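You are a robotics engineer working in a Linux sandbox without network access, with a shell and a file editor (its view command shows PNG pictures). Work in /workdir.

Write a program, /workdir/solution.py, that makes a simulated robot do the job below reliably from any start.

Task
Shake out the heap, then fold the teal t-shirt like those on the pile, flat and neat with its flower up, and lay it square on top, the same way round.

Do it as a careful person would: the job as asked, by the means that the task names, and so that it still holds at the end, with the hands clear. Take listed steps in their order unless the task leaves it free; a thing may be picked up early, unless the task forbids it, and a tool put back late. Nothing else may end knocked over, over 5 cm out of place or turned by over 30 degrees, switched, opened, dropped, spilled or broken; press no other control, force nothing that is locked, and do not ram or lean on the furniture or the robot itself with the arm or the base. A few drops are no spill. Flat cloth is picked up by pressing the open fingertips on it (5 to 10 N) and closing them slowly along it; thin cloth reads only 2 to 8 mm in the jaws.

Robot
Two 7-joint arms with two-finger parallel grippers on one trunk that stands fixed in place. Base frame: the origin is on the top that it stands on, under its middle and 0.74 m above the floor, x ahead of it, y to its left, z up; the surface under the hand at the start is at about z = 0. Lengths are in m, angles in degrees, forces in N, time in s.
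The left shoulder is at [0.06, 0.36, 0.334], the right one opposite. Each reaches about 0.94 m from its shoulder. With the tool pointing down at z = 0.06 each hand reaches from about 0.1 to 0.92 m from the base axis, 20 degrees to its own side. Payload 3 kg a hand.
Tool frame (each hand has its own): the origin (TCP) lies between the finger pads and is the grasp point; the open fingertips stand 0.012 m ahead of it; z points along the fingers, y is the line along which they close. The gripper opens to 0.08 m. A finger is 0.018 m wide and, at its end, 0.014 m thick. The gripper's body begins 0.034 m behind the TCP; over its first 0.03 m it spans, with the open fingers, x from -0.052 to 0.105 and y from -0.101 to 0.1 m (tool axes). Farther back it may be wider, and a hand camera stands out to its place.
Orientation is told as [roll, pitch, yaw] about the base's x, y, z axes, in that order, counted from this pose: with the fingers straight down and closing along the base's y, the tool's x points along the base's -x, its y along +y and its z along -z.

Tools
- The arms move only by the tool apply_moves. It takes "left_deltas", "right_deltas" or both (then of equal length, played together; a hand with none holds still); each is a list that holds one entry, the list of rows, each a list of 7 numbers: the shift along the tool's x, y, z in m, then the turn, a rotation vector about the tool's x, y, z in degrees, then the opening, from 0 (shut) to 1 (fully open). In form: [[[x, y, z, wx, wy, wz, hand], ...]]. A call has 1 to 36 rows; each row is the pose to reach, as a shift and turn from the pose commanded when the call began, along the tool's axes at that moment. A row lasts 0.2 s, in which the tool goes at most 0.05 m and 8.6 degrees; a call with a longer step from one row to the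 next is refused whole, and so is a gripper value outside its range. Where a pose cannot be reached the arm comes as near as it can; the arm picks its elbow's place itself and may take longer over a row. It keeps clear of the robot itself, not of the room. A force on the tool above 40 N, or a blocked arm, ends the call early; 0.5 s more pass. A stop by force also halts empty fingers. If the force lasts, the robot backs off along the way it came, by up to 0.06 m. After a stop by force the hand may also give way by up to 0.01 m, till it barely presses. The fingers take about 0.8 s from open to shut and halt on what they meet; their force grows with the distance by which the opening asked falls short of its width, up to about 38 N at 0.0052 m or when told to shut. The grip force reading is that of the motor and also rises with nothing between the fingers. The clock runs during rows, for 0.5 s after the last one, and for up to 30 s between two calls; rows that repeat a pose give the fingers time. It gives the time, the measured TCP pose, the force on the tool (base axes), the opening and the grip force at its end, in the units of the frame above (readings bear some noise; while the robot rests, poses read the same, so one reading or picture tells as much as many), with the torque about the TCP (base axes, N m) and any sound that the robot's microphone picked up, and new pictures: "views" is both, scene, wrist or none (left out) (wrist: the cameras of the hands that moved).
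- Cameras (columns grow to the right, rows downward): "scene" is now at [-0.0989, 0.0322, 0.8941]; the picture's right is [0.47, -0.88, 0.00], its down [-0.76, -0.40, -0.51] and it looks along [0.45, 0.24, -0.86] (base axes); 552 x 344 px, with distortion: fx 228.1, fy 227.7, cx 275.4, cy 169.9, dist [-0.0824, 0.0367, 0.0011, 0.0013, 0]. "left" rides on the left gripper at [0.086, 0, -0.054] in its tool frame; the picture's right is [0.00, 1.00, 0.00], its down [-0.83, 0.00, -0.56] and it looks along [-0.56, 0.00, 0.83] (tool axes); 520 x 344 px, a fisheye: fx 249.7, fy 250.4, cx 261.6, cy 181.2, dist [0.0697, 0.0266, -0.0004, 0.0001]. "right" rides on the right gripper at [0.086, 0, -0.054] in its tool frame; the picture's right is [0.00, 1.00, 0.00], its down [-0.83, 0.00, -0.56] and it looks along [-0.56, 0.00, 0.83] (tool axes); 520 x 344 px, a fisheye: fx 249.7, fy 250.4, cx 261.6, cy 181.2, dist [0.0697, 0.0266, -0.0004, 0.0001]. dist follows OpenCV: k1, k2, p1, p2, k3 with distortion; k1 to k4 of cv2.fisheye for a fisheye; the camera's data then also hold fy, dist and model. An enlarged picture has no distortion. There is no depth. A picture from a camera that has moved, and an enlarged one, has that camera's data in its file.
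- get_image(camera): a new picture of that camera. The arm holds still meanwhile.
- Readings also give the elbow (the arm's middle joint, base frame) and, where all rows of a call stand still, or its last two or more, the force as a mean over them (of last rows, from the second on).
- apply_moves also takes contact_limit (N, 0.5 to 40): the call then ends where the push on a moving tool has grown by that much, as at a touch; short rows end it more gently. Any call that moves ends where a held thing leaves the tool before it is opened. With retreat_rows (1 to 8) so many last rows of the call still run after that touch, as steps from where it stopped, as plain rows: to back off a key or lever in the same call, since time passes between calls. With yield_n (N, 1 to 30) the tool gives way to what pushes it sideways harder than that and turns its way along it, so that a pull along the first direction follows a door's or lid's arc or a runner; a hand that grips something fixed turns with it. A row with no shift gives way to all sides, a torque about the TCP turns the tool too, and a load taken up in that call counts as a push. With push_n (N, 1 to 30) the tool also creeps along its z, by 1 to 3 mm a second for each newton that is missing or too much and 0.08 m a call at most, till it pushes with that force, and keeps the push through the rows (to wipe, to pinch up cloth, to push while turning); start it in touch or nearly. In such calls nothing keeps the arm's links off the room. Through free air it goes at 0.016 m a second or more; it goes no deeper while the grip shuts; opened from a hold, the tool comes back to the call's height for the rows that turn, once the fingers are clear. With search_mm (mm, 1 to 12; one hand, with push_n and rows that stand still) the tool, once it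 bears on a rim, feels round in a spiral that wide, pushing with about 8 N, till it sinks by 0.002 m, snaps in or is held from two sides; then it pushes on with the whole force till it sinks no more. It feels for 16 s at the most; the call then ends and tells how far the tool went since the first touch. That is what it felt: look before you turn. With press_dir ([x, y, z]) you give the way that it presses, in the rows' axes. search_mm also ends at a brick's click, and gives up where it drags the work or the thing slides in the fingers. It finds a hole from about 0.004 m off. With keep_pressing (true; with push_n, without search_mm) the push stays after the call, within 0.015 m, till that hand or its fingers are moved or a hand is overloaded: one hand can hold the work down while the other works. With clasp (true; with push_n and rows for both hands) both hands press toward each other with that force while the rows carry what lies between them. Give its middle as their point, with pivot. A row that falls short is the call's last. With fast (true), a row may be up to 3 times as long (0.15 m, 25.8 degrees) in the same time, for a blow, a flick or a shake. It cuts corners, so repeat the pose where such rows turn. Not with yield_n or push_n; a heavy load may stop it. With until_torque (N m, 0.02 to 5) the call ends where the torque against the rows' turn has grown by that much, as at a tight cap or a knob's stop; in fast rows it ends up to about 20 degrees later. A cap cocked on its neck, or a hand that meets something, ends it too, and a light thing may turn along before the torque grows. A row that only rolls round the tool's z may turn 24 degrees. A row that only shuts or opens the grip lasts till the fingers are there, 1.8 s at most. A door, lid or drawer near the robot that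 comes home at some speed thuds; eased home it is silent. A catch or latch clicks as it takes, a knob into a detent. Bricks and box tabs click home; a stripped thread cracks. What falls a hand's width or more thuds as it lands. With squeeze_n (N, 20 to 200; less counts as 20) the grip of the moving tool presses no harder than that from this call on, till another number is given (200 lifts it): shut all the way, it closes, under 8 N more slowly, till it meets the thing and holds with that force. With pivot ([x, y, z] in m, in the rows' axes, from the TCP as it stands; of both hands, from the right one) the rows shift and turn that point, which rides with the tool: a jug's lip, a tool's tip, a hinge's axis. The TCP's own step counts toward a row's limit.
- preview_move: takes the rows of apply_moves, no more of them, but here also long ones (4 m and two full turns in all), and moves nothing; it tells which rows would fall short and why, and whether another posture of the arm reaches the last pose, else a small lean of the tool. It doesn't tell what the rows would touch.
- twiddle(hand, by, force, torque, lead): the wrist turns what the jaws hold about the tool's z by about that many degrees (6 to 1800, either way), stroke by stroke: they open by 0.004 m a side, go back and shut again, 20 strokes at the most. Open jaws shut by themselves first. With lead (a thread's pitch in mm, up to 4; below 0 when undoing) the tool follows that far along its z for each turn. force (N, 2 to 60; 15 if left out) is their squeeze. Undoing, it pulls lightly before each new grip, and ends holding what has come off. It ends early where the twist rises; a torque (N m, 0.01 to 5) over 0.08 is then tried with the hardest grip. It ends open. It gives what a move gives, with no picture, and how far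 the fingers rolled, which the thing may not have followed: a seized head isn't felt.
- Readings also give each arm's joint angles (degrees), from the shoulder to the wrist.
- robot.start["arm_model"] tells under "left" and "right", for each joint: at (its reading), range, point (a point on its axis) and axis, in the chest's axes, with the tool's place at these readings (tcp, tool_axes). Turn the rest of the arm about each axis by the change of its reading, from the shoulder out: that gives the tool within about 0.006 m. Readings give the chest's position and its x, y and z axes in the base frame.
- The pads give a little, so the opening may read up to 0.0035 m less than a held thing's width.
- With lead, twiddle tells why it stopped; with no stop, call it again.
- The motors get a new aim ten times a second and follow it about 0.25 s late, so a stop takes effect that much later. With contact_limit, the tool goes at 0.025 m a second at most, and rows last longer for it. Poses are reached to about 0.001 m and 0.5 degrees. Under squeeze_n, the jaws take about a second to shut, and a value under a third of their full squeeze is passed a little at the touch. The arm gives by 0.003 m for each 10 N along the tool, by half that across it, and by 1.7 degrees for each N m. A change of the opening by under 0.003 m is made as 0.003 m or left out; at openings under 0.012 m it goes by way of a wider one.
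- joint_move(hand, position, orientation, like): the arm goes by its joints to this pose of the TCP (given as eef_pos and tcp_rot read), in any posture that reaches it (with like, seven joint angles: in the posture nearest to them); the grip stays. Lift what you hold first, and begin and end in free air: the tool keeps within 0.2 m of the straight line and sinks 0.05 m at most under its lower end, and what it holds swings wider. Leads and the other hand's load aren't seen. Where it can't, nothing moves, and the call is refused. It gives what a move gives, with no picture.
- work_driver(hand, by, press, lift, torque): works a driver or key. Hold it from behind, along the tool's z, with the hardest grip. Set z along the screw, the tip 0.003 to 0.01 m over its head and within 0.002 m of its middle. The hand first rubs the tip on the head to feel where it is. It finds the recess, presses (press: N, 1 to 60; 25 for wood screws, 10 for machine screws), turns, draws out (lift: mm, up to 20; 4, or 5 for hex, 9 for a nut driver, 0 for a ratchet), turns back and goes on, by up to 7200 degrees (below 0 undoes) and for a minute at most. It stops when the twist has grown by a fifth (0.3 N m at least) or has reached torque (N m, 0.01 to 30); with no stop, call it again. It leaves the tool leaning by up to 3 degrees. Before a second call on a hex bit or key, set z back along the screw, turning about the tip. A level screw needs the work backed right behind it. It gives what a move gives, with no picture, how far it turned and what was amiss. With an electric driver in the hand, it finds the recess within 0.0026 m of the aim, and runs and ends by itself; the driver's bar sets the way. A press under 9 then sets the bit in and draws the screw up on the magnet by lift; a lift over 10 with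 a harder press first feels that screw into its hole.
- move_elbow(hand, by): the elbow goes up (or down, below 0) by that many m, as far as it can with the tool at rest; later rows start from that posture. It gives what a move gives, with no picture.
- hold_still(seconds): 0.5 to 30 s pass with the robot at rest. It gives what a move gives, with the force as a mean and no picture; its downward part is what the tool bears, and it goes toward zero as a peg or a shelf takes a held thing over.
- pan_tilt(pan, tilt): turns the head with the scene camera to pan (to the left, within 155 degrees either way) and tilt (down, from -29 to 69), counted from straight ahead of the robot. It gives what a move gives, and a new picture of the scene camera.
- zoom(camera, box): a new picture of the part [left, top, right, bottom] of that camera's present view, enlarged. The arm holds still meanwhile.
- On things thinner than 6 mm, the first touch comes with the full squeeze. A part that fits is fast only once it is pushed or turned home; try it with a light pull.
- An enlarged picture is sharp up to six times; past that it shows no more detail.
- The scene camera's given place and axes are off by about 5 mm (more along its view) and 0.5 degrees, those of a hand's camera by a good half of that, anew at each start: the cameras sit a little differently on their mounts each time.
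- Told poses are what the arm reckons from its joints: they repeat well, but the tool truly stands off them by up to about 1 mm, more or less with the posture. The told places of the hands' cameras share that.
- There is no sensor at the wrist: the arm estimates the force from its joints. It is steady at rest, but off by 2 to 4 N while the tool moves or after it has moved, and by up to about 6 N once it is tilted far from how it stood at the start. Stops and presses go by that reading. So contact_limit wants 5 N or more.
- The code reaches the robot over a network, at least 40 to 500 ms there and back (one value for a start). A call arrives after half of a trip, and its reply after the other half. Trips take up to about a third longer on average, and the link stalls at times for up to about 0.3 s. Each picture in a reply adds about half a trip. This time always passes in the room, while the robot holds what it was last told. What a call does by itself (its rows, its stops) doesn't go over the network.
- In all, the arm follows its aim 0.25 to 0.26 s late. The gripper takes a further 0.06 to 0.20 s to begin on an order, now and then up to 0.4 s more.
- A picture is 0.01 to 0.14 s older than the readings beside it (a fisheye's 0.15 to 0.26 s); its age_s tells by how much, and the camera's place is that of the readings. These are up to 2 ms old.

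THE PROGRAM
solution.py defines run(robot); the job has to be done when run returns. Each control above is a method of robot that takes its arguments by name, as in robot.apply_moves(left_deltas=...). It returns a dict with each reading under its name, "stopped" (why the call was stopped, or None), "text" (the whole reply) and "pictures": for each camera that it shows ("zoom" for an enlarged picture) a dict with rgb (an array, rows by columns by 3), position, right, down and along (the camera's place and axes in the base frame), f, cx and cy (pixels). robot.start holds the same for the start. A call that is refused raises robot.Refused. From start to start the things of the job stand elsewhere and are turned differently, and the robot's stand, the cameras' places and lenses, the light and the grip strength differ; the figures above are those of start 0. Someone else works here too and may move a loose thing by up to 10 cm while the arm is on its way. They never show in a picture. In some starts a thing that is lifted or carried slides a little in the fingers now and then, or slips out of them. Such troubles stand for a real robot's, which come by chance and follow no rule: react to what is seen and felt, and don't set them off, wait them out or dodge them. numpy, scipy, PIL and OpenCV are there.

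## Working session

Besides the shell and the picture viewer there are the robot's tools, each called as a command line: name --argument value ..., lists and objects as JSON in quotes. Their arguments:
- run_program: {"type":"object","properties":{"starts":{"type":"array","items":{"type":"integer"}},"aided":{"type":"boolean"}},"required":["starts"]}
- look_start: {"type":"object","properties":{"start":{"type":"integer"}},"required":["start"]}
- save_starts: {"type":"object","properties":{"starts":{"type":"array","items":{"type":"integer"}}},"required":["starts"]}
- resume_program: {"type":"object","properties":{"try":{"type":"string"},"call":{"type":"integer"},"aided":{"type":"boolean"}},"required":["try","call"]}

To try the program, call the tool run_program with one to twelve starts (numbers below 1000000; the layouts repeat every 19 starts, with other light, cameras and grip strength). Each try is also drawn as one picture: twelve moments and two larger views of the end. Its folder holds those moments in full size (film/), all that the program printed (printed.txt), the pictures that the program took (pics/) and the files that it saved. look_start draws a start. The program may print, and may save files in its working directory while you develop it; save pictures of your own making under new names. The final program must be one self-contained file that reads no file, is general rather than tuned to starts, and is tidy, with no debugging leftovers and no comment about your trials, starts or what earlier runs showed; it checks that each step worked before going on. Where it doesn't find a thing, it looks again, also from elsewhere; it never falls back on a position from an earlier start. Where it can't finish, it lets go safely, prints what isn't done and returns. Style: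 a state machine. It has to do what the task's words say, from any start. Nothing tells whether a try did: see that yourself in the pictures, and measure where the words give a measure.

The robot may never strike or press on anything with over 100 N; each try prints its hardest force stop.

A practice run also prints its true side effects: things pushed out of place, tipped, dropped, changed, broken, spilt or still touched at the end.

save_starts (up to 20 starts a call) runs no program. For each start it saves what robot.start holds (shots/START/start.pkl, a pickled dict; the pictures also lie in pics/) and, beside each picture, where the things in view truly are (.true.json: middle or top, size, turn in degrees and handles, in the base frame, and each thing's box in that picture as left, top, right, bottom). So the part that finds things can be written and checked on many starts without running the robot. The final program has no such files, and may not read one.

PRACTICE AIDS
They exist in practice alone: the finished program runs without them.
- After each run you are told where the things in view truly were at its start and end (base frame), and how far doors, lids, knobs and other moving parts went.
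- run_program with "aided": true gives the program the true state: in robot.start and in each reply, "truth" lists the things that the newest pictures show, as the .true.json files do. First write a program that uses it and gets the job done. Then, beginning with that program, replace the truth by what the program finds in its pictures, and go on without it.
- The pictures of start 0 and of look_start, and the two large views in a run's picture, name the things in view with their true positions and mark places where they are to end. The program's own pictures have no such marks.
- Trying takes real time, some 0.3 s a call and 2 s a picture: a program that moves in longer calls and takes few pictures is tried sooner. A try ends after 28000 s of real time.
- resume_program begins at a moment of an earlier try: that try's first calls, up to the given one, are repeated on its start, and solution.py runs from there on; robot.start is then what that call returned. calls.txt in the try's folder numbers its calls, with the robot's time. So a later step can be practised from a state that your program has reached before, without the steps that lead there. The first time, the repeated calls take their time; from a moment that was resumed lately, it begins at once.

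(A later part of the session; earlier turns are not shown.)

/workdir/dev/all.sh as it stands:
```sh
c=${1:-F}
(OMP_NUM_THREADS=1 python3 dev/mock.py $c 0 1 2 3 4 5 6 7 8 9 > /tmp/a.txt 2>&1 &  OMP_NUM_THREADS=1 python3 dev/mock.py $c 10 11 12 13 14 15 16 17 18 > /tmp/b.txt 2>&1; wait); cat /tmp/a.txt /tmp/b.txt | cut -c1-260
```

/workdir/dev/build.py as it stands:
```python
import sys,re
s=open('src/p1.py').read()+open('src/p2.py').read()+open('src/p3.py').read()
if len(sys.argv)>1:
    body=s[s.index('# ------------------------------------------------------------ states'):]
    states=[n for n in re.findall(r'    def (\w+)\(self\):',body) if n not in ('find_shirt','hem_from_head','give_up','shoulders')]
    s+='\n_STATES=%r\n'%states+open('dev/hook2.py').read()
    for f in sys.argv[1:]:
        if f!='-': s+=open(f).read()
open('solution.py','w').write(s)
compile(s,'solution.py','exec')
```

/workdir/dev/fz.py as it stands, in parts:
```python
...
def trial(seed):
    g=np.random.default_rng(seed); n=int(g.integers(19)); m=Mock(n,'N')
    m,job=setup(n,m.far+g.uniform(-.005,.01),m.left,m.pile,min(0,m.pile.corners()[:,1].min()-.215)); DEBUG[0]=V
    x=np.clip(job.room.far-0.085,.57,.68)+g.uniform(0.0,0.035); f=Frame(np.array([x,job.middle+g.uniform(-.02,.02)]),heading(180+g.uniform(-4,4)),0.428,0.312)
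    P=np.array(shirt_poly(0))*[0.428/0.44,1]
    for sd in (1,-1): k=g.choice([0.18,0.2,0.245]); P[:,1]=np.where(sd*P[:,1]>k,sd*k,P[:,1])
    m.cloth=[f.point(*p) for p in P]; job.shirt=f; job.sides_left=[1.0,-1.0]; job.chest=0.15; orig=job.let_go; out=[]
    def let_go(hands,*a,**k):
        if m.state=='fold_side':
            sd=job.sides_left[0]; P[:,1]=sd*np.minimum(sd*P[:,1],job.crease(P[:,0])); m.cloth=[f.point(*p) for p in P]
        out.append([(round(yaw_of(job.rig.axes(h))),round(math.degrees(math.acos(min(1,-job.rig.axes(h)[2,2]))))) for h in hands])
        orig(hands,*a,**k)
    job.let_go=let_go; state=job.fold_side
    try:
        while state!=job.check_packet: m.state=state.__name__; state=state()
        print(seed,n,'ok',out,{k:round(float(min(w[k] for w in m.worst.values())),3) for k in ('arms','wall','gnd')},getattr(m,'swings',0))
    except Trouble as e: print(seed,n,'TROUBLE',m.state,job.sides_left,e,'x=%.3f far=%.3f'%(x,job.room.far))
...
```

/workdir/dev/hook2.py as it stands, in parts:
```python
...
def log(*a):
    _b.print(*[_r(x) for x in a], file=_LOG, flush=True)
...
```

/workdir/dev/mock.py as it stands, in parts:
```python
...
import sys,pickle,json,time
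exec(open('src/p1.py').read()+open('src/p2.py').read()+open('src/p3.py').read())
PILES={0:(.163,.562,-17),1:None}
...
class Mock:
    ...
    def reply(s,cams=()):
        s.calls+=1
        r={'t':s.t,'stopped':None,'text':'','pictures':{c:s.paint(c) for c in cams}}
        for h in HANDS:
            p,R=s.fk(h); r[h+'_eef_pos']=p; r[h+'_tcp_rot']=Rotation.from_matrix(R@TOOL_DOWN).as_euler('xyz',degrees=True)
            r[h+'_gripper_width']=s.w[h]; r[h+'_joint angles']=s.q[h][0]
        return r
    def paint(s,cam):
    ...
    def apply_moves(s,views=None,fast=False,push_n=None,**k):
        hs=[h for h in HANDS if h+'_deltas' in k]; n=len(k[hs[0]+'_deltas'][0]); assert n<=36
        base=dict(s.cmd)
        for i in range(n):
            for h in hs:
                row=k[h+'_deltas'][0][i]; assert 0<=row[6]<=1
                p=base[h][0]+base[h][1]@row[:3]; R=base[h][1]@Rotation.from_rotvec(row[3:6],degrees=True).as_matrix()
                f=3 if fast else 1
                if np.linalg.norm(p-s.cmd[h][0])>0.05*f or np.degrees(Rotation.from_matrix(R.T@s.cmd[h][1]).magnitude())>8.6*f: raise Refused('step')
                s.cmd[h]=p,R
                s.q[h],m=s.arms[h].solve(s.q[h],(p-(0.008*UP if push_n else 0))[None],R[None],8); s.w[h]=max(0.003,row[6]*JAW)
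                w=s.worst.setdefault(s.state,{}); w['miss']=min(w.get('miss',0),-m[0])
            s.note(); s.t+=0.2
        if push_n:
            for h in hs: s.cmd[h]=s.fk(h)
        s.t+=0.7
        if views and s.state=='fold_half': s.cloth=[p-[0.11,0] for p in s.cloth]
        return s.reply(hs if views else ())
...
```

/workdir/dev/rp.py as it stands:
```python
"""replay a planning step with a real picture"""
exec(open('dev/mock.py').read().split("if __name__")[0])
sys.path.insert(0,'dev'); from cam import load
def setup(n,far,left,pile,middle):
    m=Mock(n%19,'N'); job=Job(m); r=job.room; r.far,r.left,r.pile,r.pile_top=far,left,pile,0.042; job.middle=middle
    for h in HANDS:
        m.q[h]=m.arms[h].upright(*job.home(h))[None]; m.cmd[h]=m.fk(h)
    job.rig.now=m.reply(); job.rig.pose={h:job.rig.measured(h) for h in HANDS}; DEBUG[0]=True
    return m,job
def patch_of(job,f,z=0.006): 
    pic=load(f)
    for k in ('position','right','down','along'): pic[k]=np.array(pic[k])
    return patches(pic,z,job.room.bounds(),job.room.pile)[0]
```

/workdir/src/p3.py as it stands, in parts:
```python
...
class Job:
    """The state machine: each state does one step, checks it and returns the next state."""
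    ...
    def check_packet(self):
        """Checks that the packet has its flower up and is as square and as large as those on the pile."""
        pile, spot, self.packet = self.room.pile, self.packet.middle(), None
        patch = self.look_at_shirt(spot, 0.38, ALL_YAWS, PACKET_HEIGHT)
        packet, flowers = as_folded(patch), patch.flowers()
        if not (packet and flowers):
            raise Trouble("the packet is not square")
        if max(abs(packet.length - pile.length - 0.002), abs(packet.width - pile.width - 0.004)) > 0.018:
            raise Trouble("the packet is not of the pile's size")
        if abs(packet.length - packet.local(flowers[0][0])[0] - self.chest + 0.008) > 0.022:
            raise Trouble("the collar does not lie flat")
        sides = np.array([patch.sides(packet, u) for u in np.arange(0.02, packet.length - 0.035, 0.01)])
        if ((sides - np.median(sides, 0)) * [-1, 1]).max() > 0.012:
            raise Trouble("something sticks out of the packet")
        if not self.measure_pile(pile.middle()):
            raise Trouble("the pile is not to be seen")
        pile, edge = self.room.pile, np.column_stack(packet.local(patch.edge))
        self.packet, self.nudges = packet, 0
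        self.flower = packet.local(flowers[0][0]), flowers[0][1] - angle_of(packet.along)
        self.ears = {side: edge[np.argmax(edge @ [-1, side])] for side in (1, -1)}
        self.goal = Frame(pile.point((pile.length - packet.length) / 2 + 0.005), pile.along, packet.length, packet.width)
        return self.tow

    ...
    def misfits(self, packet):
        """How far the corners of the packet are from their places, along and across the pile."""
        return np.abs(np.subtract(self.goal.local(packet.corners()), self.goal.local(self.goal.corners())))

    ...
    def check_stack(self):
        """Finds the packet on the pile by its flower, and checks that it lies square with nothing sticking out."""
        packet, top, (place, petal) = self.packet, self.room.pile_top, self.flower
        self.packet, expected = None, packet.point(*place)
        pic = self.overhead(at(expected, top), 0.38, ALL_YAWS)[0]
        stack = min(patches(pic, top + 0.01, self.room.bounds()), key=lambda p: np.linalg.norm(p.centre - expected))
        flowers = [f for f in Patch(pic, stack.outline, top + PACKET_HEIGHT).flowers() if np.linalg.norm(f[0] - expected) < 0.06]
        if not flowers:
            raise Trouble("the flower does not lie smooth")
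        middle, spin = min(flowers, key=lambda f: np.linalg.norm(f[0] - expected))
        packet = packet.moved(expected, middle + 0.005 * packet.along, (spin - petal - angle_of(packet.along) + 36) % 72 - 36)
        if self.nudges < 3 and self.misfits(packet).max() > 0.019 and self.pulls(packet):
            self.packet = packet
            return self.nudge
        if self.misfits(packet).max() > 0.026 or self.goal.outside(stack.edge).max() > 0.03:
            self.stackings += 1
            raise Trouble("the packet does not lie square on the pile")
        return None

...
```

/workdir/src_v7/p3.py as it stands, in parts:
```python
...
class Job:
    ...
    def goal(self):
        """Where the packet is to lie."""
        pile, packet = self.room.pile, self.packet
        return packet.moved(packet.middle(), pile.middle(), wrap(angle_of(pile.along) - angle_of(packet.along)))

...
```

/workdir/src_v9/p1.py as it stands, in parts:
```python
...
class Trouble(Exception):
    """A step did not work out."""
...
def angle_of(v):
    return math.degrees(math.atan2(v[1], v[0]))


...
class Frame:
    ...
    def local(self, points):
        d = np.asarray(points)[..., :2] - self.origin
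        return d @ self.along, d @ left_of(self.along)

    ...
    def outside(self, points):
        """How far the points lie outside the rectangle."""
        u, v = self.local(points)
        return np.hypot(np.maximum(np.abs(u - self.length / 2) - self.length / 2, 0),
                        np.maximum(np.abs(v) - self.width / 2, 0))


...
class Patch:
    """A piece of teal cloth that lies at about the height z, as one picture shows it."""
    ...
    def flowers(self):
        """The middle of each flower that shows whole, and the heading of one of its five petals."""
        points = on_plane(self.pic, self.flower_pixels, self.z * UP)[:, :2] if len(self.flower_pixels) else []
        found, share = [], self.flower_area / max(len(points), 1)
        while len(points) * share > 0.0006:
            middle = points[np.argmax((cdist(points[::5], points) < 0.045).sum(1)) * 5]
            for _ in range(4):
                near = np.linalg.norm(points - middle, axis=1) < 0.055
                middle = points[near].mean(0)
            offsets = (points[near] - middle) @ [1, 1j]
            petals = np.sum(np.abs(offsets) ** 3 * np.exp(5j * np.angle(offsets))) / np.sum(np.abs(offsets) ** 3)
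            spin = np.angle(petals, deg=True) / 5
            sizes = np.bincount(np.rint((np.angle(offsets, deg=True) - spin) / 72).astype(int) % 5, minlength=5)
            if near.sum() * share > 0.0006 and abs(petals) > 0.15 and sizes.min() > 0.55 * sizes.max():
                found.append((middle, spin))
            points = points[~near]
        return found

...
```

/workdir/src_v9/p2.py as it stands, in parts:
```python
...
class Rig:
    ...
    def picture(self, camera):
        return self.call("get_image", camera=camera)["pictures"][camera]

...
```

View /workdir/pics/m.png

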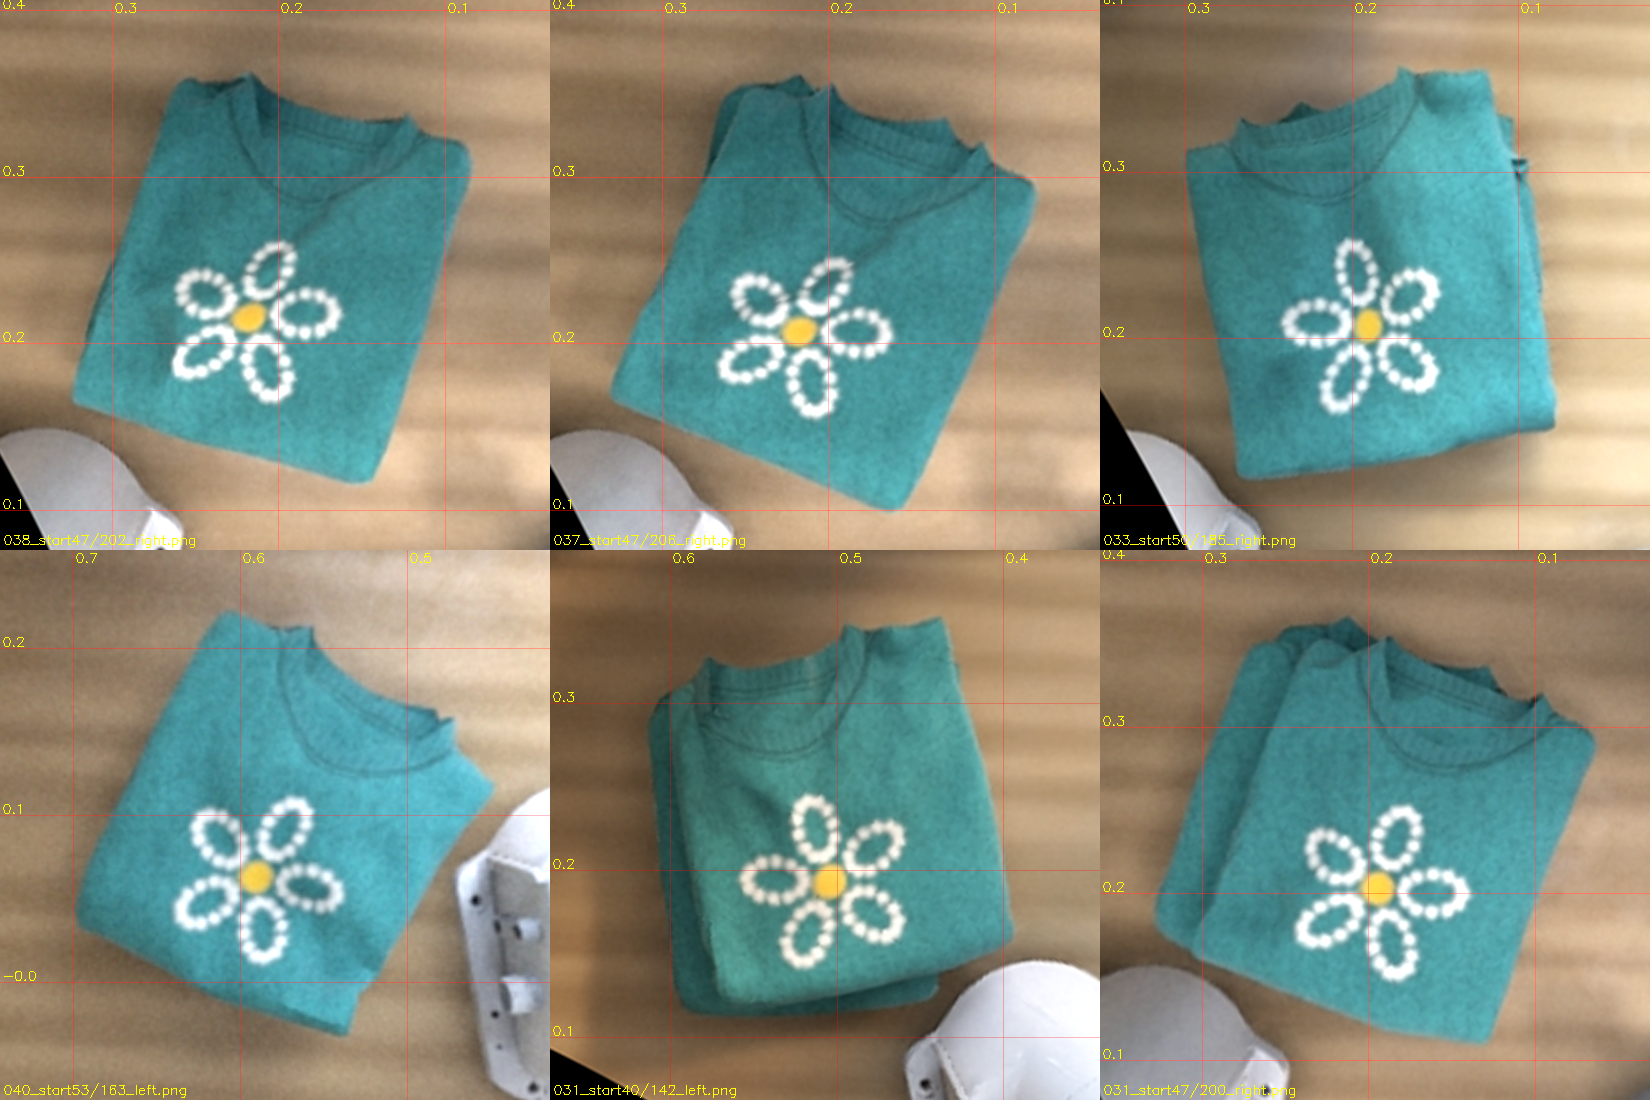

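```bash
cd /workdir; python3 - <<'EOF'
def edit(f,*pairs):
    s=open(f).read()
    for a,b in pairs:
        assert s.count(a)==1,(s.count(a),a)
        s=s.replace(a,b)
    open(f,'w').write(s)
edit('src/p1.py',('''"""The middle of each flower that shows whole, and the heading of one of its five petals."""''',
'''"""For each flower that shows whole: its middle, the heading of one of its five petals, and how round it is."""'''),
('''                found.append((middle, spin))''','''                found.append((middle, spin, math.sqrt(np.divide(*np.linalg.eigvalsh(np.cov(points[near].T))))))'''))
edit('src/p3.py',('''        if abs(packet.length - packet.local(flowers[0][0])[0] - self.chest + 0.008) > 0.022:
            raise Trouble("the collar does not lie flat")
''','''        middle, spin, roundness = flowers[0]
        u, v = packet.local(middle)
        if roundness < 0.89 or abs(v) > 0.016 or abs(packet.length - u - self.chest + 0.008) > 0.022:
            raise Trouble("the top of the packet does not lie smooth and straight")
'''),
('''packet.local(flowers[0][0]), flowers[0][1] - angle_of(packet.along)''','''(u, v), spin - angle_of(packet.along)'''),
('''        middle, spin = min(flowers, key''','''        middle, spin, roundness = min(flowers, key'''),
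('''        if self.misfits(packet).max() > 0.026 or self.goal.outside(stack.edge).max() > 0.03:
            self.stackings += 1
            raise Trouble("the packet does not lie square on the pile")''','''        if self.misfits(packet).max() > 0.026 or self.goal.outside(stack.edge).max() > 0.03 or roundness < 0.83:
            self.stackings += 1
            raise Trouble("the packet does not lie smooth and square on the pile")'''),
('''raise Trouble("the flower does not lie smooth")''','''raise Trouble("the flower does not show")'''))
edit('dev/mock.py',("r[h+'_gripper_width']=s.w[h];","r[h+'_gripper_width']=s.w[h]; r[h+'_contact_force']=[0,0,0];"),
("        if views and s.state=='fold_half':","        if views and s.state=='fold_side': return dict(s.reply(),pictures={h:dict(s.paint(h),rgb=np.zeros((344,520,3),np.uint8)) for h in hs})\n        if views and s.state=='fold_half':"))
EOF
cat >> dev/trace.py <<'EOF'
_ex = Job.excess
def _ex2(self, patch, side, stations):
    r = _ex(self, patch, side, stations)
    log('   excess', side, 'allow', float(self.allowance), 'u0', float(stations[0]), (1000 * r).round().astype(int).tolist())
    return r
Job.excess = _ex2
_fl = Patch.flowers
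def _fl2(self):
    r = _fl(self)
    log('   flowers', [(m, round(s), round(o, 2)) for m, s, o in r])
    return r
Patch.flowers = _fl2
EOF
sh dev/all.sh F; cat dev/hook2.py
```

```text
   release tow [('left', [0.144, 0.676, 0.072], 7, 20)]
0 F turned 4 11 ok t=277 calls=141 middle=0.00 top=0.042 {'arms': (0.025, 'spread_by_hem'), 'wall': (0.02, 'fold_side'), 'q6': (9.0, 'survey'), 'gnd': (0.011, 'fold_half'), 'own': (0.067, 'fold_side')}
   release tow [('left', [0.187, 0.602, 0.072], 32, 31)]
1 F turned 4 9 ok t=272 calls=140 middle=0.00 top=0.042 {'arms': (0.017, 'fold_side'), 'wall': (0.018, 'fold_side'), 'q6': (9.0, 'survey'), 'gnd': (0.011, 'fold_half'), 'own': (0.069, 'turn_over')}
   release tow [('left', [0.139, 0.584, 0.072], 48, 31)]
2 F turned 4 10 ok t=275 calls=141 middle=0.00 top=0.042 {'arms': (0.025, 'spread_by_hem'), 'wall': (0.02, 'fold_side'), 'q6': (5.271, 'spread_by_hem'), 'gnd': (0.011, 'fold_half'), 'own': (0.063, 'turn_over')}
   release tow [('left', [0.117, 0.644, 0.072], 15, 35)]
3 F turned 4 8 ok t=272 calls=140 middle=0.00 top=0.042 {'arms': (0.017, 'fold_side'), 'wall': (0.018, 'fold_side'), 'q6': (9.0, 'survey'), 'gnd': (0.011, 'fold_half'), 'own': (0.069, 'turn_over')}
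   release tow [('left', [0.086, 0.677, 0.072], 13, 32)]
4 F turned 4 7 ok t=282 calls=143 middle=0.00 top=0.042 {'arms': (0.019, 'fold_side'), 'wall': (0.019, 'fold_side'), 'q6': (6.589, 'fold_side'), 'gnd': (0.017, 'fold_side'), 'own': (0.067, 'fold_side')}
   release tow [('left', [0.164, 0.603, 0.072], 54, 31)]
5 F turned 4 7 ok t=271 calls=138 middle=0.00 top=0.042 {'arms': (0.022, 'fold_side'), 'wall': (0.018, 'fold_side'), 'q6': (9.0, 'survey'), 'gnd': (0.011, 'fold_half'), 'own': (0.069, 'turn_over')}
   release tow [('left', [0.124, 0.249, 0.072], -24, 47)]
6 F turned 4 8 ok t=281 calls=143 middle=-0.16 top=0.042 {'arms': (0.021, 'spread_by_hem'), 'wall': (0.01, 'survey'), 'q6': (7.53, 'fold_side'), 'gnd': (0.006, 'fold_side'), 'own': (0.03, 'tow')}
   release tow [('left', [0.103, 0.195, 0.072], -80, 46)]
7 F turned 4 10 ok t=284 calls=146 middle=-0.19 top=0.042 {'arms': (0.023, 'turn_over'), 'wall': (0.016, 'survey'), 'q6': (9.0, 'survey'), 'gnd': (0.011, 'fold_half'), 'own': (0.035, 'fold_side')}
   release tow [('left', [0.096, 0.636, 0.072], 25, 31)]
8 F turned 4 7 ok t=277 calls=139 middle=0.00 top=0.042 {'arms': (0.018, 'spread_by_hem'), 'wall': (-0.008, 'survey'), 'q6': (4.355, 'spread_by_hem'), 'gnd': (0.011, 'fold_half'), 'own': (0.052, 'turn_over')}
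   release tow [('left', [0.168, 0.288, 0.072], -33, 46)]
9 F turned 4 7 ok t=276 calls=140 middle=-0.14 top=0.042 {'arms': (0.022, 'spread_by_hem'), 'wall': (0.018, 'fold_side'), 'q6': (7.089, 'spread_by_hem'), 'gnd': (0.005, 'spread_by_sleeves'), 'own': (0.02, 'tow')}
   release tow [('left', [0.171, 0.241, 0.072], -14, 47)]
10 F turned 4 6 ok t=277 calls=140 middle=-0.20 top=0.042 {'arms': (0.029, 'fold_side'), 'wall': (0.011, 'survey'), 'q6': (8.426, 'fold_side'), 'gnd': (0.005, 'fold_side'), 'own': (0.045, 'turn_over')}
   release tow [('left', [0.179, 0.602, 0.072], 36, 31)]
11 F turned 4 9 ok t=272 calls=140 middle=0.00 top=0.042 {'arms': (0.018, 'fold_side'), 'wall': (0.018, 'fold_side'), 'q6': (9.0, 'survey'), 'gnd': (0.011, 'fold_half'), 'own': (0.069, 'turn_over')}
   release tow [('left', [0.16, 0.234, 0.072], -92, 46)]
12 F turned 4 8 ok t=278 calls=141 middle=-0.15 top=0.042 {'arms': (0.024, 'fold_side'), 'wall': (0.017, 'fold_side'), 'q6': (4.063, 'fold_side'), 'gnd': (0.005, 'turn_over'), 'own': (0.033, 'fold_side')}
   release tow [('left', [0.11, 0.643, 0.072], 19, 23)]
13 F turned 4 9 ok t=273 calls=140 middle=0.00 top=0.042 {'arms': (0.017, 'fold_side'), 'wall': (0.018, 'fold_side'), 'q6': (9.0, 'survey'), 'gnd': (0.011, 'fold_half'), 'own': (0.069, 'turn_over')}
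   release tow [('left', [0.158, 0.227, 0.072], -98, 44)]
14 F turned 4 6 ok t=278 calls=138 middle=-0.16 top=0.042 {'arms': (0.02, 'turn_over'), 'wall': (0.015, 'spread_by_hem'), 'q6': (8.235, 'spread_by_hem'), 'gnd': (0.006, 'fold_side'), 'own': (0.043, 'tow')}
   release tow [('left', [0.172, 0.707, 0.072], -25, 17)]
15 F turned 4 8 ok t=280 calls=144 middle=0.00 top=0.042 {'arms': (0.019, 'spread_by_hem'), 'wall': (0.015, 'fold_half'), 'q6': (6.616, 'fold_side'), 'gnd': (0.014, 'tow'), 'own': (0.059, 'turn_over')}
   release tow [('left', [0.15, 0.206, 0.072], -101, 44)]
16 F turned 4 4 ok t=271 calls=136 middle=-0.20 top=0.042 {'arms': (0.033, 'fold_side'), 'wall': (0.017, 'fold_side'), 'q6': (8.478, 'fold_side'), 'gnd': (0.006, 'spread_by_hem'), 'own': (0.052, 'tow')}
   release tow [('left', [0.093, 0.654, 0.072], 15, 34)]
17 F turned 4 5 ok t=268 calls=136 middle=0.00 top=0.042 {'arms': (0.022, 'turn_over'), 'wall': (0.016, 'survey'), 'q6': (4.391, 'fold_side'), 'gnd': (0.011, 'fold_half'), 'own': (0.051, 'turn_over')}
   release tow [('left', [0.195, 0.607, 0.072], 7, 31)]
18 F turned 4 11 ok t=276 calls=142 middle=0.00 top=0.042 {'arms': (0.025, 'spread_by_hem'), 'wall': (0.02, 'fold_side'), 'q6': (5.243, 'spread_by_hem'), 'gnd': (0.011, 'fold_half'), 'own': (0.063, 'turn_over')}


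import time as _time, json as _json, builtins as _b
_T0 = _time.time()
_call = Rig.call
_LOG = open('log.txt', 'w')
_N = [0]
def _r(x):
    if isinstance(x, (np.ndarray, np.floating, float)): return np.round(x, 3).tolist()
    if isinstance(x, Frame): return 'Frame(%s %.0fdeg %.3fx%.3f)' % (np.round(x.origin, 3).tolist(), angle_of(x.along), x.length, x.width)
    if isinstance(x, dict): return {k: _r(v) for k, v in x.items()}
    if isinstance(x, (list, tuple)): return [_r(v) for v in x]
    return x
def log(*a):
    _b.print(*[_r(x) for x in a], file=_LOG, flush=True)
def print(*a):
    _b.print(*a); log('PRINT', *a)
def _traced(self, tool, **o):
    r = _call(self, tool, **o)
    _N[0] += 1
    if 'left_eef_pos' in r and tool not in ('get_image', 'pan_tilt'):
        f = lambda v: ' '.join('%.3f' % x for x in v)
        g = lambda v: ' '.join('%.0f' % x for x in v)
        notes = [l[:420] for l in r['text'].split('\n') if any(w in l for w in ('leant', 'stopped', 'short', 'sound', 'thud', 'could not', 'near as', 'reach', 'slower', 'longer'))]
        n = len((o.get('left_deltas') or o.get('right_deltas') or [[]])[0])
        log('#%d %s n=%d t=%.1f w=%.0f' % (_N[0], tool[:5], n, r['t'], _time.time() - _T0),
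              *['| %s %s F %s w %.4f q %s' % (h[0], f(r[h + '_eef_pos']), ' '.join('%.1f' % x for x in r[h + '_contact_force']), r[h + '_gripper_width'], g(r[h + '_joint angles'])) for h in HANDS if h + '_deltas' in o or o.get('hand') == h], *(['!!'] + notes if notes else []))
    t = [t for t in r.get('truth') or [] if t['name'] == 'teal t-shirt']
    if t and r.get('pictures'):
        log('#%d TRUE' % _N[0], _json.dumps({k: v for k, v in t[0].items() if k not in ('name', 'box', 'boxes', 'centre')}, separators=(',', ':')))
    return r
Rig.call = _traced
def _state(name):
    f = getattr(Job, name)
    def g(self):
        log('STATE', name, 'after call', _N[0], 'wall %.0f' % (_time.time() - _T0))
        return f(self)
    g.__name__ = name
    setattr(Job, name, g)
for _n in _STATES: _state(_n)
def _logged(name, show=lambda a, r: r):
    f = globals()[name]
    def g(*a, **k):
        r = f(*a, **k); log('  ', name, show(a, r)); return r
    globals()[name] = g
_logged('table_edges'); _logged('flower_height'); _logged('lowest_tip')
_af = as_folded
def as_folded(p):
    r = _af(p)
    if p.pic.get('model') == 'fisheye': log('   as_folded', r, p.flower(), p.flower_area * 1e4, p.area)
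    return r
_logged('open_hem', lambda a, r: (r, r and a[0].seam(r)))
_ab = as_body
def as_body(patch, toward, reach):
    r = _ab(patch, toward, reach)
    if reach > 0.17: log('   as_body', r, 'flower', patch.flower_area * 1e4, 'area', patch.area)
    return r
```

```bash
cd /workdir; sed -i 's/g.uniform(-4,4)/g.uniform(-7,7)/' dev/fz.py; (OMP_NUM_THREADS=1 python3 dev/fz.py 0 40 > /tmp/a.txt 2>&1 & OMP_NUM_THREADS=1 python3 dev/fzt.py 0 38 0 > /tmp/b.txt 2>&1; wait); cut -c1-220 /tmp/a.txt; cut -c1-260 /tmp/b.txt
```

```text
0 16 ok [[(-8, 20), (4, 10)], [(4, 10), (4, 0)], [(-101, 5), (-54, 40)]] {'arms': 0.02, 'wall': 0.029, 'gnd': 0.005} 2
1 8 ok [[(-3, 0), (-3, 20)], [(9, 20), (177, 10)], [(36, 32), (103, 27)]] {'arms': 0.018, 'wall': 0.022, 'gnd': 0.017} 3
2 15 ok [[(-179, 10), (-11, 20)], [(1, 20), (169, 10)], [(-104, 27), (-37, 32)]] {'arms': 0.023, 'wall': 0.016, 'gnd': 0.017} 2
3 15 ok [[(-6, 0), (-6, 20)], [(6, 20), (174, 10)], [(-96, 26), (-45, 36)]] {'arms': 0.017, 'wall': 0.021, 'gnd': 0.017} 3
4 13 ok [[(-22, 20), (-10, 20)], [(2, 20), (14, 20)], [(-104, 27), (-53, 40)]] {'arms': 0.023, 'wall': 0.017, 'gnd': 0.013} 1
5 12 ok [[(-6, 10), (-6, 10)], [(6, 10), (-6, 20)], [(-97, 20), (-49, 26)]] {'arms': 0.032, 'wall': 0.013, 'gnd': 0.006} 1
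6 8 ok [[(-173, 20), (-5, 20)], [(7, 20), (7, 0)], [(-82, 36), (-18, 23)]] {'arms': 0.019, 'wall': 0.019, 'gnd': 0.012} 2
7 17 ok [[(-15, 10), (-15, 20)], [(9, 20), (177, 10)], [(52, 39), (103, 27)]] {'arms': 0.03, 'wall': 0.009, 'gnd': 0.013} 3
8 13 ok [[(-19, 20), (-7, 20)], [(5, 10), (5, 10)], [(-100, 16), (-69, 43)]] {'arms': 0.033, 'wall': 0.009, 'gnd': 0.017} 0
9 8 ok [[(-21, 20), (-9, 20)], [(15, 20), (171, 10)], [(-103, 27), (-51, 39)]] {'arms': 0.021, 'wall': 0.016, 'gnd': 0.014} 3
10 14 ok [[(-12, 20), (-12, 20)], [(0, 20), (0, 10)], [(-106, 20), (-55, 33)]] {'arms': 0.022, 'wall': 0.018, 'gnd': 0.007} 2
11 2 ok [[(-5, 10), (-17, 20)], [(7, 20), (19, 20)], [(-110, 16), (-64, 42)]] {'arms': 0.03, 'wall': 0.017, 'gnd': 0.017} 1
12 11 ok [[(-2, 10), (-2, 10)], [(-2, 10), (-2, 10)], [(-107, 16), (-61, 41)]] {'arms': 0.031, 'wall': 0.011, 'gnd': 0.021} 1
13 17 ok [[(-174, 10), (-6, 20)], [(18, 20), (18, 20)], [(48, 38), (100, 26)]] {'arms': 0.026, 'wall': 0.014, 'gnd': 0.016} 3
14 2 ok [[(-10, 20), (-10, 20)], [(14, 20), (26, 20)], [(-103, 16), (-53, 40)]] {'arms': 0.032, 'wall': 0.018, 'gnd': 0.013} 2
15 17 ok [[(-11, 10), (-11, 20)], [(13, 20), (169, 10)], [(-105, 27), (-38, 33)]] {'arms': 0.022, 'wall': 0.018, 'gnd': 0.017} 2
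16 10 ok [[(-10, 10), (2, 10)], [(2, 10), (158, 10)], [(-103, 5), (-57, 40)]] {'arms': 0.035, 'wall': 0.023, 'gnd': 0.012} 2
17 14 ok [[(-16, 20), (-28, 20)], [(-160, 10), (-4, 20)], [(-94, 20), (-47, 25)]] {'arms': 0.034, 'wall': 0.021, 'gnd': 0.005} 0
18 16 ok [[(-17, 20), (7, 10)], [(7, 10), (163, 10)], [(-98, 5), (-48, 37)]] {'arms': 0.032, 'wall': 0.01, 'gnd': 0.006} 2
19 11 ok [[(-3, 10), (-3, 10)], [(9, 20), (21, 20)], [(-108, 16), (-61, 41)]] {'arms': 0.035, 'wall': 0.012, 'gnd': 0.017} 2
20 16 ok [[(-1, 10), (-1, 10)], [(-1, 10), (167, 10)], [(-106, 5), (-60, 41)]] {'arms': 0.036, 'wall': 0.022, 'gnd': 0.008} 2
21 5 ok [[(-22, 20), (-10, 20)], [(14, 20), (26, 20)], [(-103, 16), (-53, 40)]] {'arms': 0.027, 'wall': 0.015, 'gnd': 0.013} 2
22 14 ok [[(-1, 10), (-1, 10)], [(-1, 10), (167, 10)], [(-106, 5), (-59, 41)]] {'arms': 0.032, 'wall': 0.028, 'gnd': 0.005} 0
23 0 ok [[(-178, 20), (14, 10)], [(2, 10), (2, 10)], [(-88, 5), (-41, 24)]] {'arms': 0.019, 'wall': 0.013, 'gnd': 0.033} 1
24 7 ok [[(1, 20), (-23, 20)], [(1, 20), (157, 20)], [(-104, 5), (-54, 40)]] {'arms': 0.024, 'wall': 0.017, 'gnd': 0.012} 2
25 9 ok [[(-7, 10), (-7, 10)], [(-163, 10), (-7, 20)], [(-97, 5), (-50, 39)]] {'arms': 0.047, 'wall': 0.025, 'gnd': 0.006} 2
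26 16 ok [[(-176, 20), (4, 10)], [(4, 10), (160, 10)], [(-101, 5), (-54, 40)]] {'arms': 0.024, 'wall': 0.018, 'gnd': 0.006} 2
27 0 ok [[(6, 20), (18, 20)], [(6, 10), (6, 10)], [(-84, 20), (-37, 23)]] {'arms': 0.019, 'wall': 0.025, 'gnd': 0.017} 1
28 12 ok [[(-6, 20), (-18, 20)], [(-7, 15), (-6, 20)], [(-97, 20), (-49, 26)]] {'arms': 0.026, 'wall': 0.008, 'gnd': 0.006} 1
29 17 ok [[(-5, 0), (-5, 20)], [(19, 10), (19, 20)], [(49, 38), (100, 16)]] {'arms': 0.029, 'wall': 0.017, 'gnd': 0.015} 3
30 2 ok [[(-176, 20), (4, 10)], [(4, 10), (4, 10)], [(-86, 5), (-39, 23)]] {'arms': 0.037, 'wall': 0.016, 'gnd': 0.034} 1
31 10 ok [[(-22, 20), (2, 10)], [(2, 20), (26, 10)], [(-103, 5), (-52, 39)]] {'arms': 0.026, 'wall': 0.021, 'gnd': 0.005} 2
32 16 ok [[(3, 20), (-21, 20)], [(3, 10), (159, 10)], [(-102, 5), (-52, 39)]] {'arms': 0.028, 'wall': 0.014, 'gnd': 0.008} 2
33 16 ok [[(-11, 20), (-23, 20)], [(1, 20), (157, 20)], [(-105, 20), (-53, 40)]] {'arms': 0.023, 'wall': 0.014, 'gnd': 0.008} 2
34 1 ok [[(0, 10), (0, 10)], [(0, 10), (180, 10)], [(58, 41), (105, 16)]] {'arms': 0.035, 'wall': 0.014, 'gnd': 0.021} 1
35 1 ok [[(-6, 10), (-6, 20)], [(18, 20), (18, 20)], [(49, 38), (84, 20)]] {'arms': 0.024, 'wall': 0.018, 'gnd': 0.016} 1
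36 7 ok [[(3, 20), (-21, 20)], [(3, 20), (159, 20)], [(-103, 20), (-52, 39)]] {'arms': 0.021, 'wall': 0.018, 'gnd': 0.013} 2
37 3 ok [[(-3, 10), (-3, 10)], [(-15, 10), (177, 20)], [(56, 40), (102, 16)]] {'arms': 0.019, 'wall': 0.013, 'gnd': 0.021} 1
38 4 ok [[(6, 20), (-6, 20)], [(6, 20), (6, 0)], [(-99, 26), (-48, 38)]] {'arms': 0.034, 'wall': 0.02, 'gnd': 0.016} 3
39 18 ok [[(1, 10), (1, 10)], [(1, 10), (1, 10)], [(-104, 16), (-57, 40)]] {'arms': 0.028, 'wall': 0.022, 'gnd': 0.021} 1
0 0 ok [0.029 0.059 0.006] [(1, 0.603, 'l', [0.14, 0.68, 0.07], 8, 20), (-1, 0.045, 'l', [0.06, 0.51, 0.07], 80, 46)] {'own': 0.044, 'wall': 0.035, 'gnd': 0.023} cpu 3.6
1 1 ok [0.004 0.025 0.025] [(1, 0.515, 'l', [0.19, 0.6, 0.07], 12, 31)] {'own': 0.123, 'wall': 0.109, 'gnd': 0.039} cpu 6.0
2 2 ok [0.012 0.014] [(1, 0.579, 'l', [0.14, 0.59, 0.07], 48, 31)] {'own': 0.111, 'wall': 0.068, 'gnd': 0.034} cpu 1.6
3 3 ok [0.001 0.029 0.012] [(1, 0.576, 'l', [0.12, 0.64, 0.07], 15, 35), (-1, 0.015, 'l', [0.09, 0.5, 0.07], 88, 46)] {'own': 0.029, 'wall': 0.045, 'gnd': 0.023} cpu 3.7
4 4 ok [0.05  0.106 0.012] [(1, 0.644, 'l', [0.11, 0.69, 0.07], -6, 31), (-1, 0.075, 'l', [0.02, 0.51, 0.07], 86, 46)] {'own': 0.054, 'wall': 0.034, 'gnd': 0.023} cpu 4.1
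5 5 ok [0.02  0.006] [(1, 0.606, 'l', [0.16, 0.6, 0.07], 54, 31)] {'own': 0.099, 'wall': 0.041, 'gnd': 0.04} cpu 1.8
6 6 ok [0.006 0.037 0.014] [(1, 0.399, 'l', [0.12, 0.25, 0.07], -23, 47), (-1, 0.022, 'l', [0.1, 0.11, 0.07], -50, 31)] {'own': 0.029, 'wall': 0.053, 'gnd': 0.027} cpu 2.9
7 7 ok [0.012 0.017] [(1, 0.43, 'l', [0.1, 0.2, 0.07], -81, 46)] {'own': 0.058, 'wall': 0.051, 'gnd': 0.027} cpu 1.6
8 8 ok [0.012 0.012] [(1, 0.63, 'l', [0.1, 0.64, 0.07], 26, 31)] {'own': 0.123, 'wall': 0.057, 'gnd': 0.041} cpu 1.9
9 9 ok [0.007 0.035 0.008] [(1, 0.396, 'l', [0.17, 0.29, 0.07], -10, 54), (-1, 0.026, 'l', [0.12, 0.14, 0.07], -62, 45)] {'own': 0.041, 'wall': 0.052, 'gnd': 0.019} cpu 3.7
10 10 ok [0.007 0.038 0.01 ] [(1, 0.41, 'l', [0.17, 0.24, 0.07], -14, 46), (-1, 0.026, 'l', [0.11, 0.1, 0.07], -64, 31)] {'own': 0.046, 'wall': 0.04, 'gnd': 0.027} cpu 2.7
11 11 ok [0.008 0.025 0.025] [(1, 0.545, 'l', [0.18, 0.6, 0.07], 16, 31)] {'own': 0.117, 'wall': 0.104, 'gnd': 0.041} cpu 6.2
12 12 ok [0.009 0.023 0.01 ] [(1, 0.372, 'l', [0.16, 0.24, 0.07], -92, 46), (-1, 0.011, 'l', [0.17, 0.09, 0.07], -37, 17)] {'own': 0.06, 'wall': 0.053, 'gnd': 0.03} cpu 2.7
13 13 ok [0.005 0.027 0.027] [(1, 0.599, 'l', [0.11, 0.64, 0.07], -140, 23)] {'own': 0.068, 'wall': 0.033, 'gnd': 0.031} cpu 6.8
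14 14 ok [0.    0.029 0.008] [(1, 0.38, 'l', [0.16, 0.23, 0.07], -97, 45), (-1, 0.019, 'l', [0.15, 0.08, 0.07], -45, 17)] {'own': 0.056, 'wall': 0.053, 'gnd': 0.031} cpu 2.6
15 15 ok [0.091 0.147 0.011] [(1, 0.616, 'l', [0.2, 0.71, 0.06], -25, 17), (-1, 0.116, 'l', [0.0, 0.54, 0.07], 90, 49)] {'own': 0.086, 'wall': 0.017, 'gnd': 0.017} cpu 4.4
16 16 ok [0.    0.028 0.006] [(1, 0.382, 'l', [0.15, 0.21, 0.07], -102, 44), (-1, 0.019, 'l', [0.13, 0.05, 0.07], -49, 17)] {'own': 0.061, 'wall': 0.051, 'gnd': 0.032} cpu 3.0
17 17 ok [0.03  0.076 0.01 ] [(1, 0.592, 'l', [0.12, 0.68, 0.07], 14, 31), (-1, 0.052, 'l', [0.07, 0.51, 0.07], 89, 46)] {'own': 0.038, 'wall': 0.031, 'gnd': 0.023} cpu 3.5
18 18 ok [0.002 0.027 0.009] [(1, 0.544, 'l', [0.2, 0.61, 0.07], 10, 31), (-1, 0.019, 'l', [0.15, 0.47, 0.07], 79, 46)] {'own': 0.023, 'wall': 0.069, 'gnd': 0.023} cpu 4.1
19 0 ok [0.029 0.032 0.008] [(1, 0.605, 'l', [0.14, 0.68, 0.07], 9, 20), (-1, 0.022, 'l', [0.07, 0.51, 0.07], 96, 46)] {'own': 0.04, 'wall': 0.032, 'gnd': 0.023} cpu 3.9
20 1 ok [0.003 0.028] [(1, 0.567, 'l', [0.19, 0.6, 0.07], 12, 31)] {'own': 0.124, 'wall': 0.108, 'gnd': 0.041} cpu 2.2
21 2 ok [0.012 0.041] [(1, 0.568, 'l', [0.14, 0.59, 0.07], -130, 29)] {'own': 0.083, 'wall': 0.095, 'gnd': 0.034} cpu 2.1
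22 3 ok [0.001 0.03 ] [(1, 0.56, 'l', [0.12, 0.64, 0.07], 16, 35)] {'own': 0.104, 'wall': 0.043, 'gnd': 0.04} cpu 1.8
23 4 ok [0.05  0.104 0.01 ] [(1, 0.592, 'l', [0.11, 0.69, 0.07], -6, 31), (-1, 0.075, 'l', [0.02, 0.51, 0.07], 86, 46)] {'own': 0.053, 'wall': 0.035, 'gnd': 0.023} cpu 4.1
24 5 ok [0.019 0.048] [(1, 0.629, 'l', [0.16, 0.6, 0.07], 55, 31)] {'own': 0.1, 'wall': 0.041, 'gnd': 0.035} cpu 1.9
25 6 ok [0.    0.031] [(1, 0.391, 'l', [0.12, 0.25, 0.07], -25, 47)] {'own': 0.028, 'wall': 0.053, 'gnd': 0.028} cpu 1.7
26 7 ok [0.011 0.039] [(1, 0.421, 'l', [0.1, 0.2, 0.07], -80, 46)] {'own': 0.058, 'wall': 0.051, 'gnd': 0.027} cpu 1.6
27 8 ok [0.012 0.041] [(1, 0.616, 'l', [0.1, 0.64, 0.07], 25, 31)] {'own': 0.123, 'wall': 0.057, 'gnd': 0.041} cpu 1.8
28 9 ok [0.003 0.022] [(1, 0.385, 'l', [0.17, 0.29, 0.07], -11, 54)] {'own': 0.041, 'wall': 0.053, 'gnd': 0.019} cpu 3.1
29 10 ok [0.006 0.026] [(1, 0.407, 'l', [0.17, 0.24, 0.07], -14, 46)] {'own': 0.046, 'wall': 0.047, 'gnd': 0.027} cpu 1.8
30 11 ok [0.004 0.033] [(1, 0.518, 'l', [0.18, 0.6, 0.07], 37, 31)] {'own': 0.114, 'wall': 0.066, 'gnd': 0.031} cpu 1.6
31 12 ok [0.007 0.035] [(1, 0.414, 'l', [0.16, 0.24, 0.07], -92, 46)] {'own': 0.06, 'wall': 0.053, 'gnd': 0.03} cpu 1.6
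32 13 ok [0.004 0.028] [(1, 0.602, 'l', [0.11, 0.64, 0.07], 20, 36)] {'own': 0.101, 'wall': 0.034, 'gnd': 0.04} cpu 2.0
33 14 ok [0.001 0.032] [(1, 0.383, 'l', [0.16, 0.23, 0.07], -97, 45)] {'own': 0.055, 'wall': 0.053, 'gnd': 0.031} cpu 1.7
34 15 ok [0.09  0.149 0.01 ] [(1, 0.559, 'l', [0.2, 0.71, 0.06], -26, 17), (-1, 0.12, 'l', [0.0, 0.54, 0.07], 89, 48)] {'own': 0.089, 'wall': 0.017, 'gnd': 0.013} cpu 5.0
35 16 ok [0.001 0.025] [(1, 0.404, 'l', [0.15, 0.21, 0.07], -102, 44)] {'own': 0.061, 'wall': 0.053, 'gnd': 0.032} cpu 2.0
36 17 ok [0.03  0.036 0.014] [(1, 0.626, 'l', [0.12, 0.68, 0.07], 14, 31), (-1, 0.026, 'l', [0.07, 0.5, 0.07], 85, 46)] {'own': 0.031, 'wall': 0.031, 'gnd': 0.023} cpu 4.4
37 18 ok [0.003 0.035] [(1, 0.51, 'l', [0.2, 0.61, 0.07], 9, 31)] {'own': 0.131, 'wall': 0.07, 'gnd': 0.036} cpu 1.6
```

```bash
cd /workdir; cat > dev/stop3.py <<'EOF'
_rec = Job.recover
def _stop(self):
    self.recovers = getattr(self, 'recovers', 0) + 1
    if self.recovers > 2 or self.rig.now['t'] > 170:
        self.ending = True
    if self.recovers > 5:
        log('DEV STOP'); return None
    return _rec(self)
_stop.__name__ = 'recover'
Job.recover = _stop
_tl = Job.take_lowest
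def _tl2(self):
    if getattr(self, 'ending', False):
        self.rig.picture('scene')
        log('DEV STOP'); return None
    return _tl(self)
_tl2.__name__ = 'take_lowest'
Job.take_lowest = _tl2
EOF
python3 dev/build.py dev/stop3.py dev/trace.py; python3 -c "import solution"
```

```text
(no output)
```

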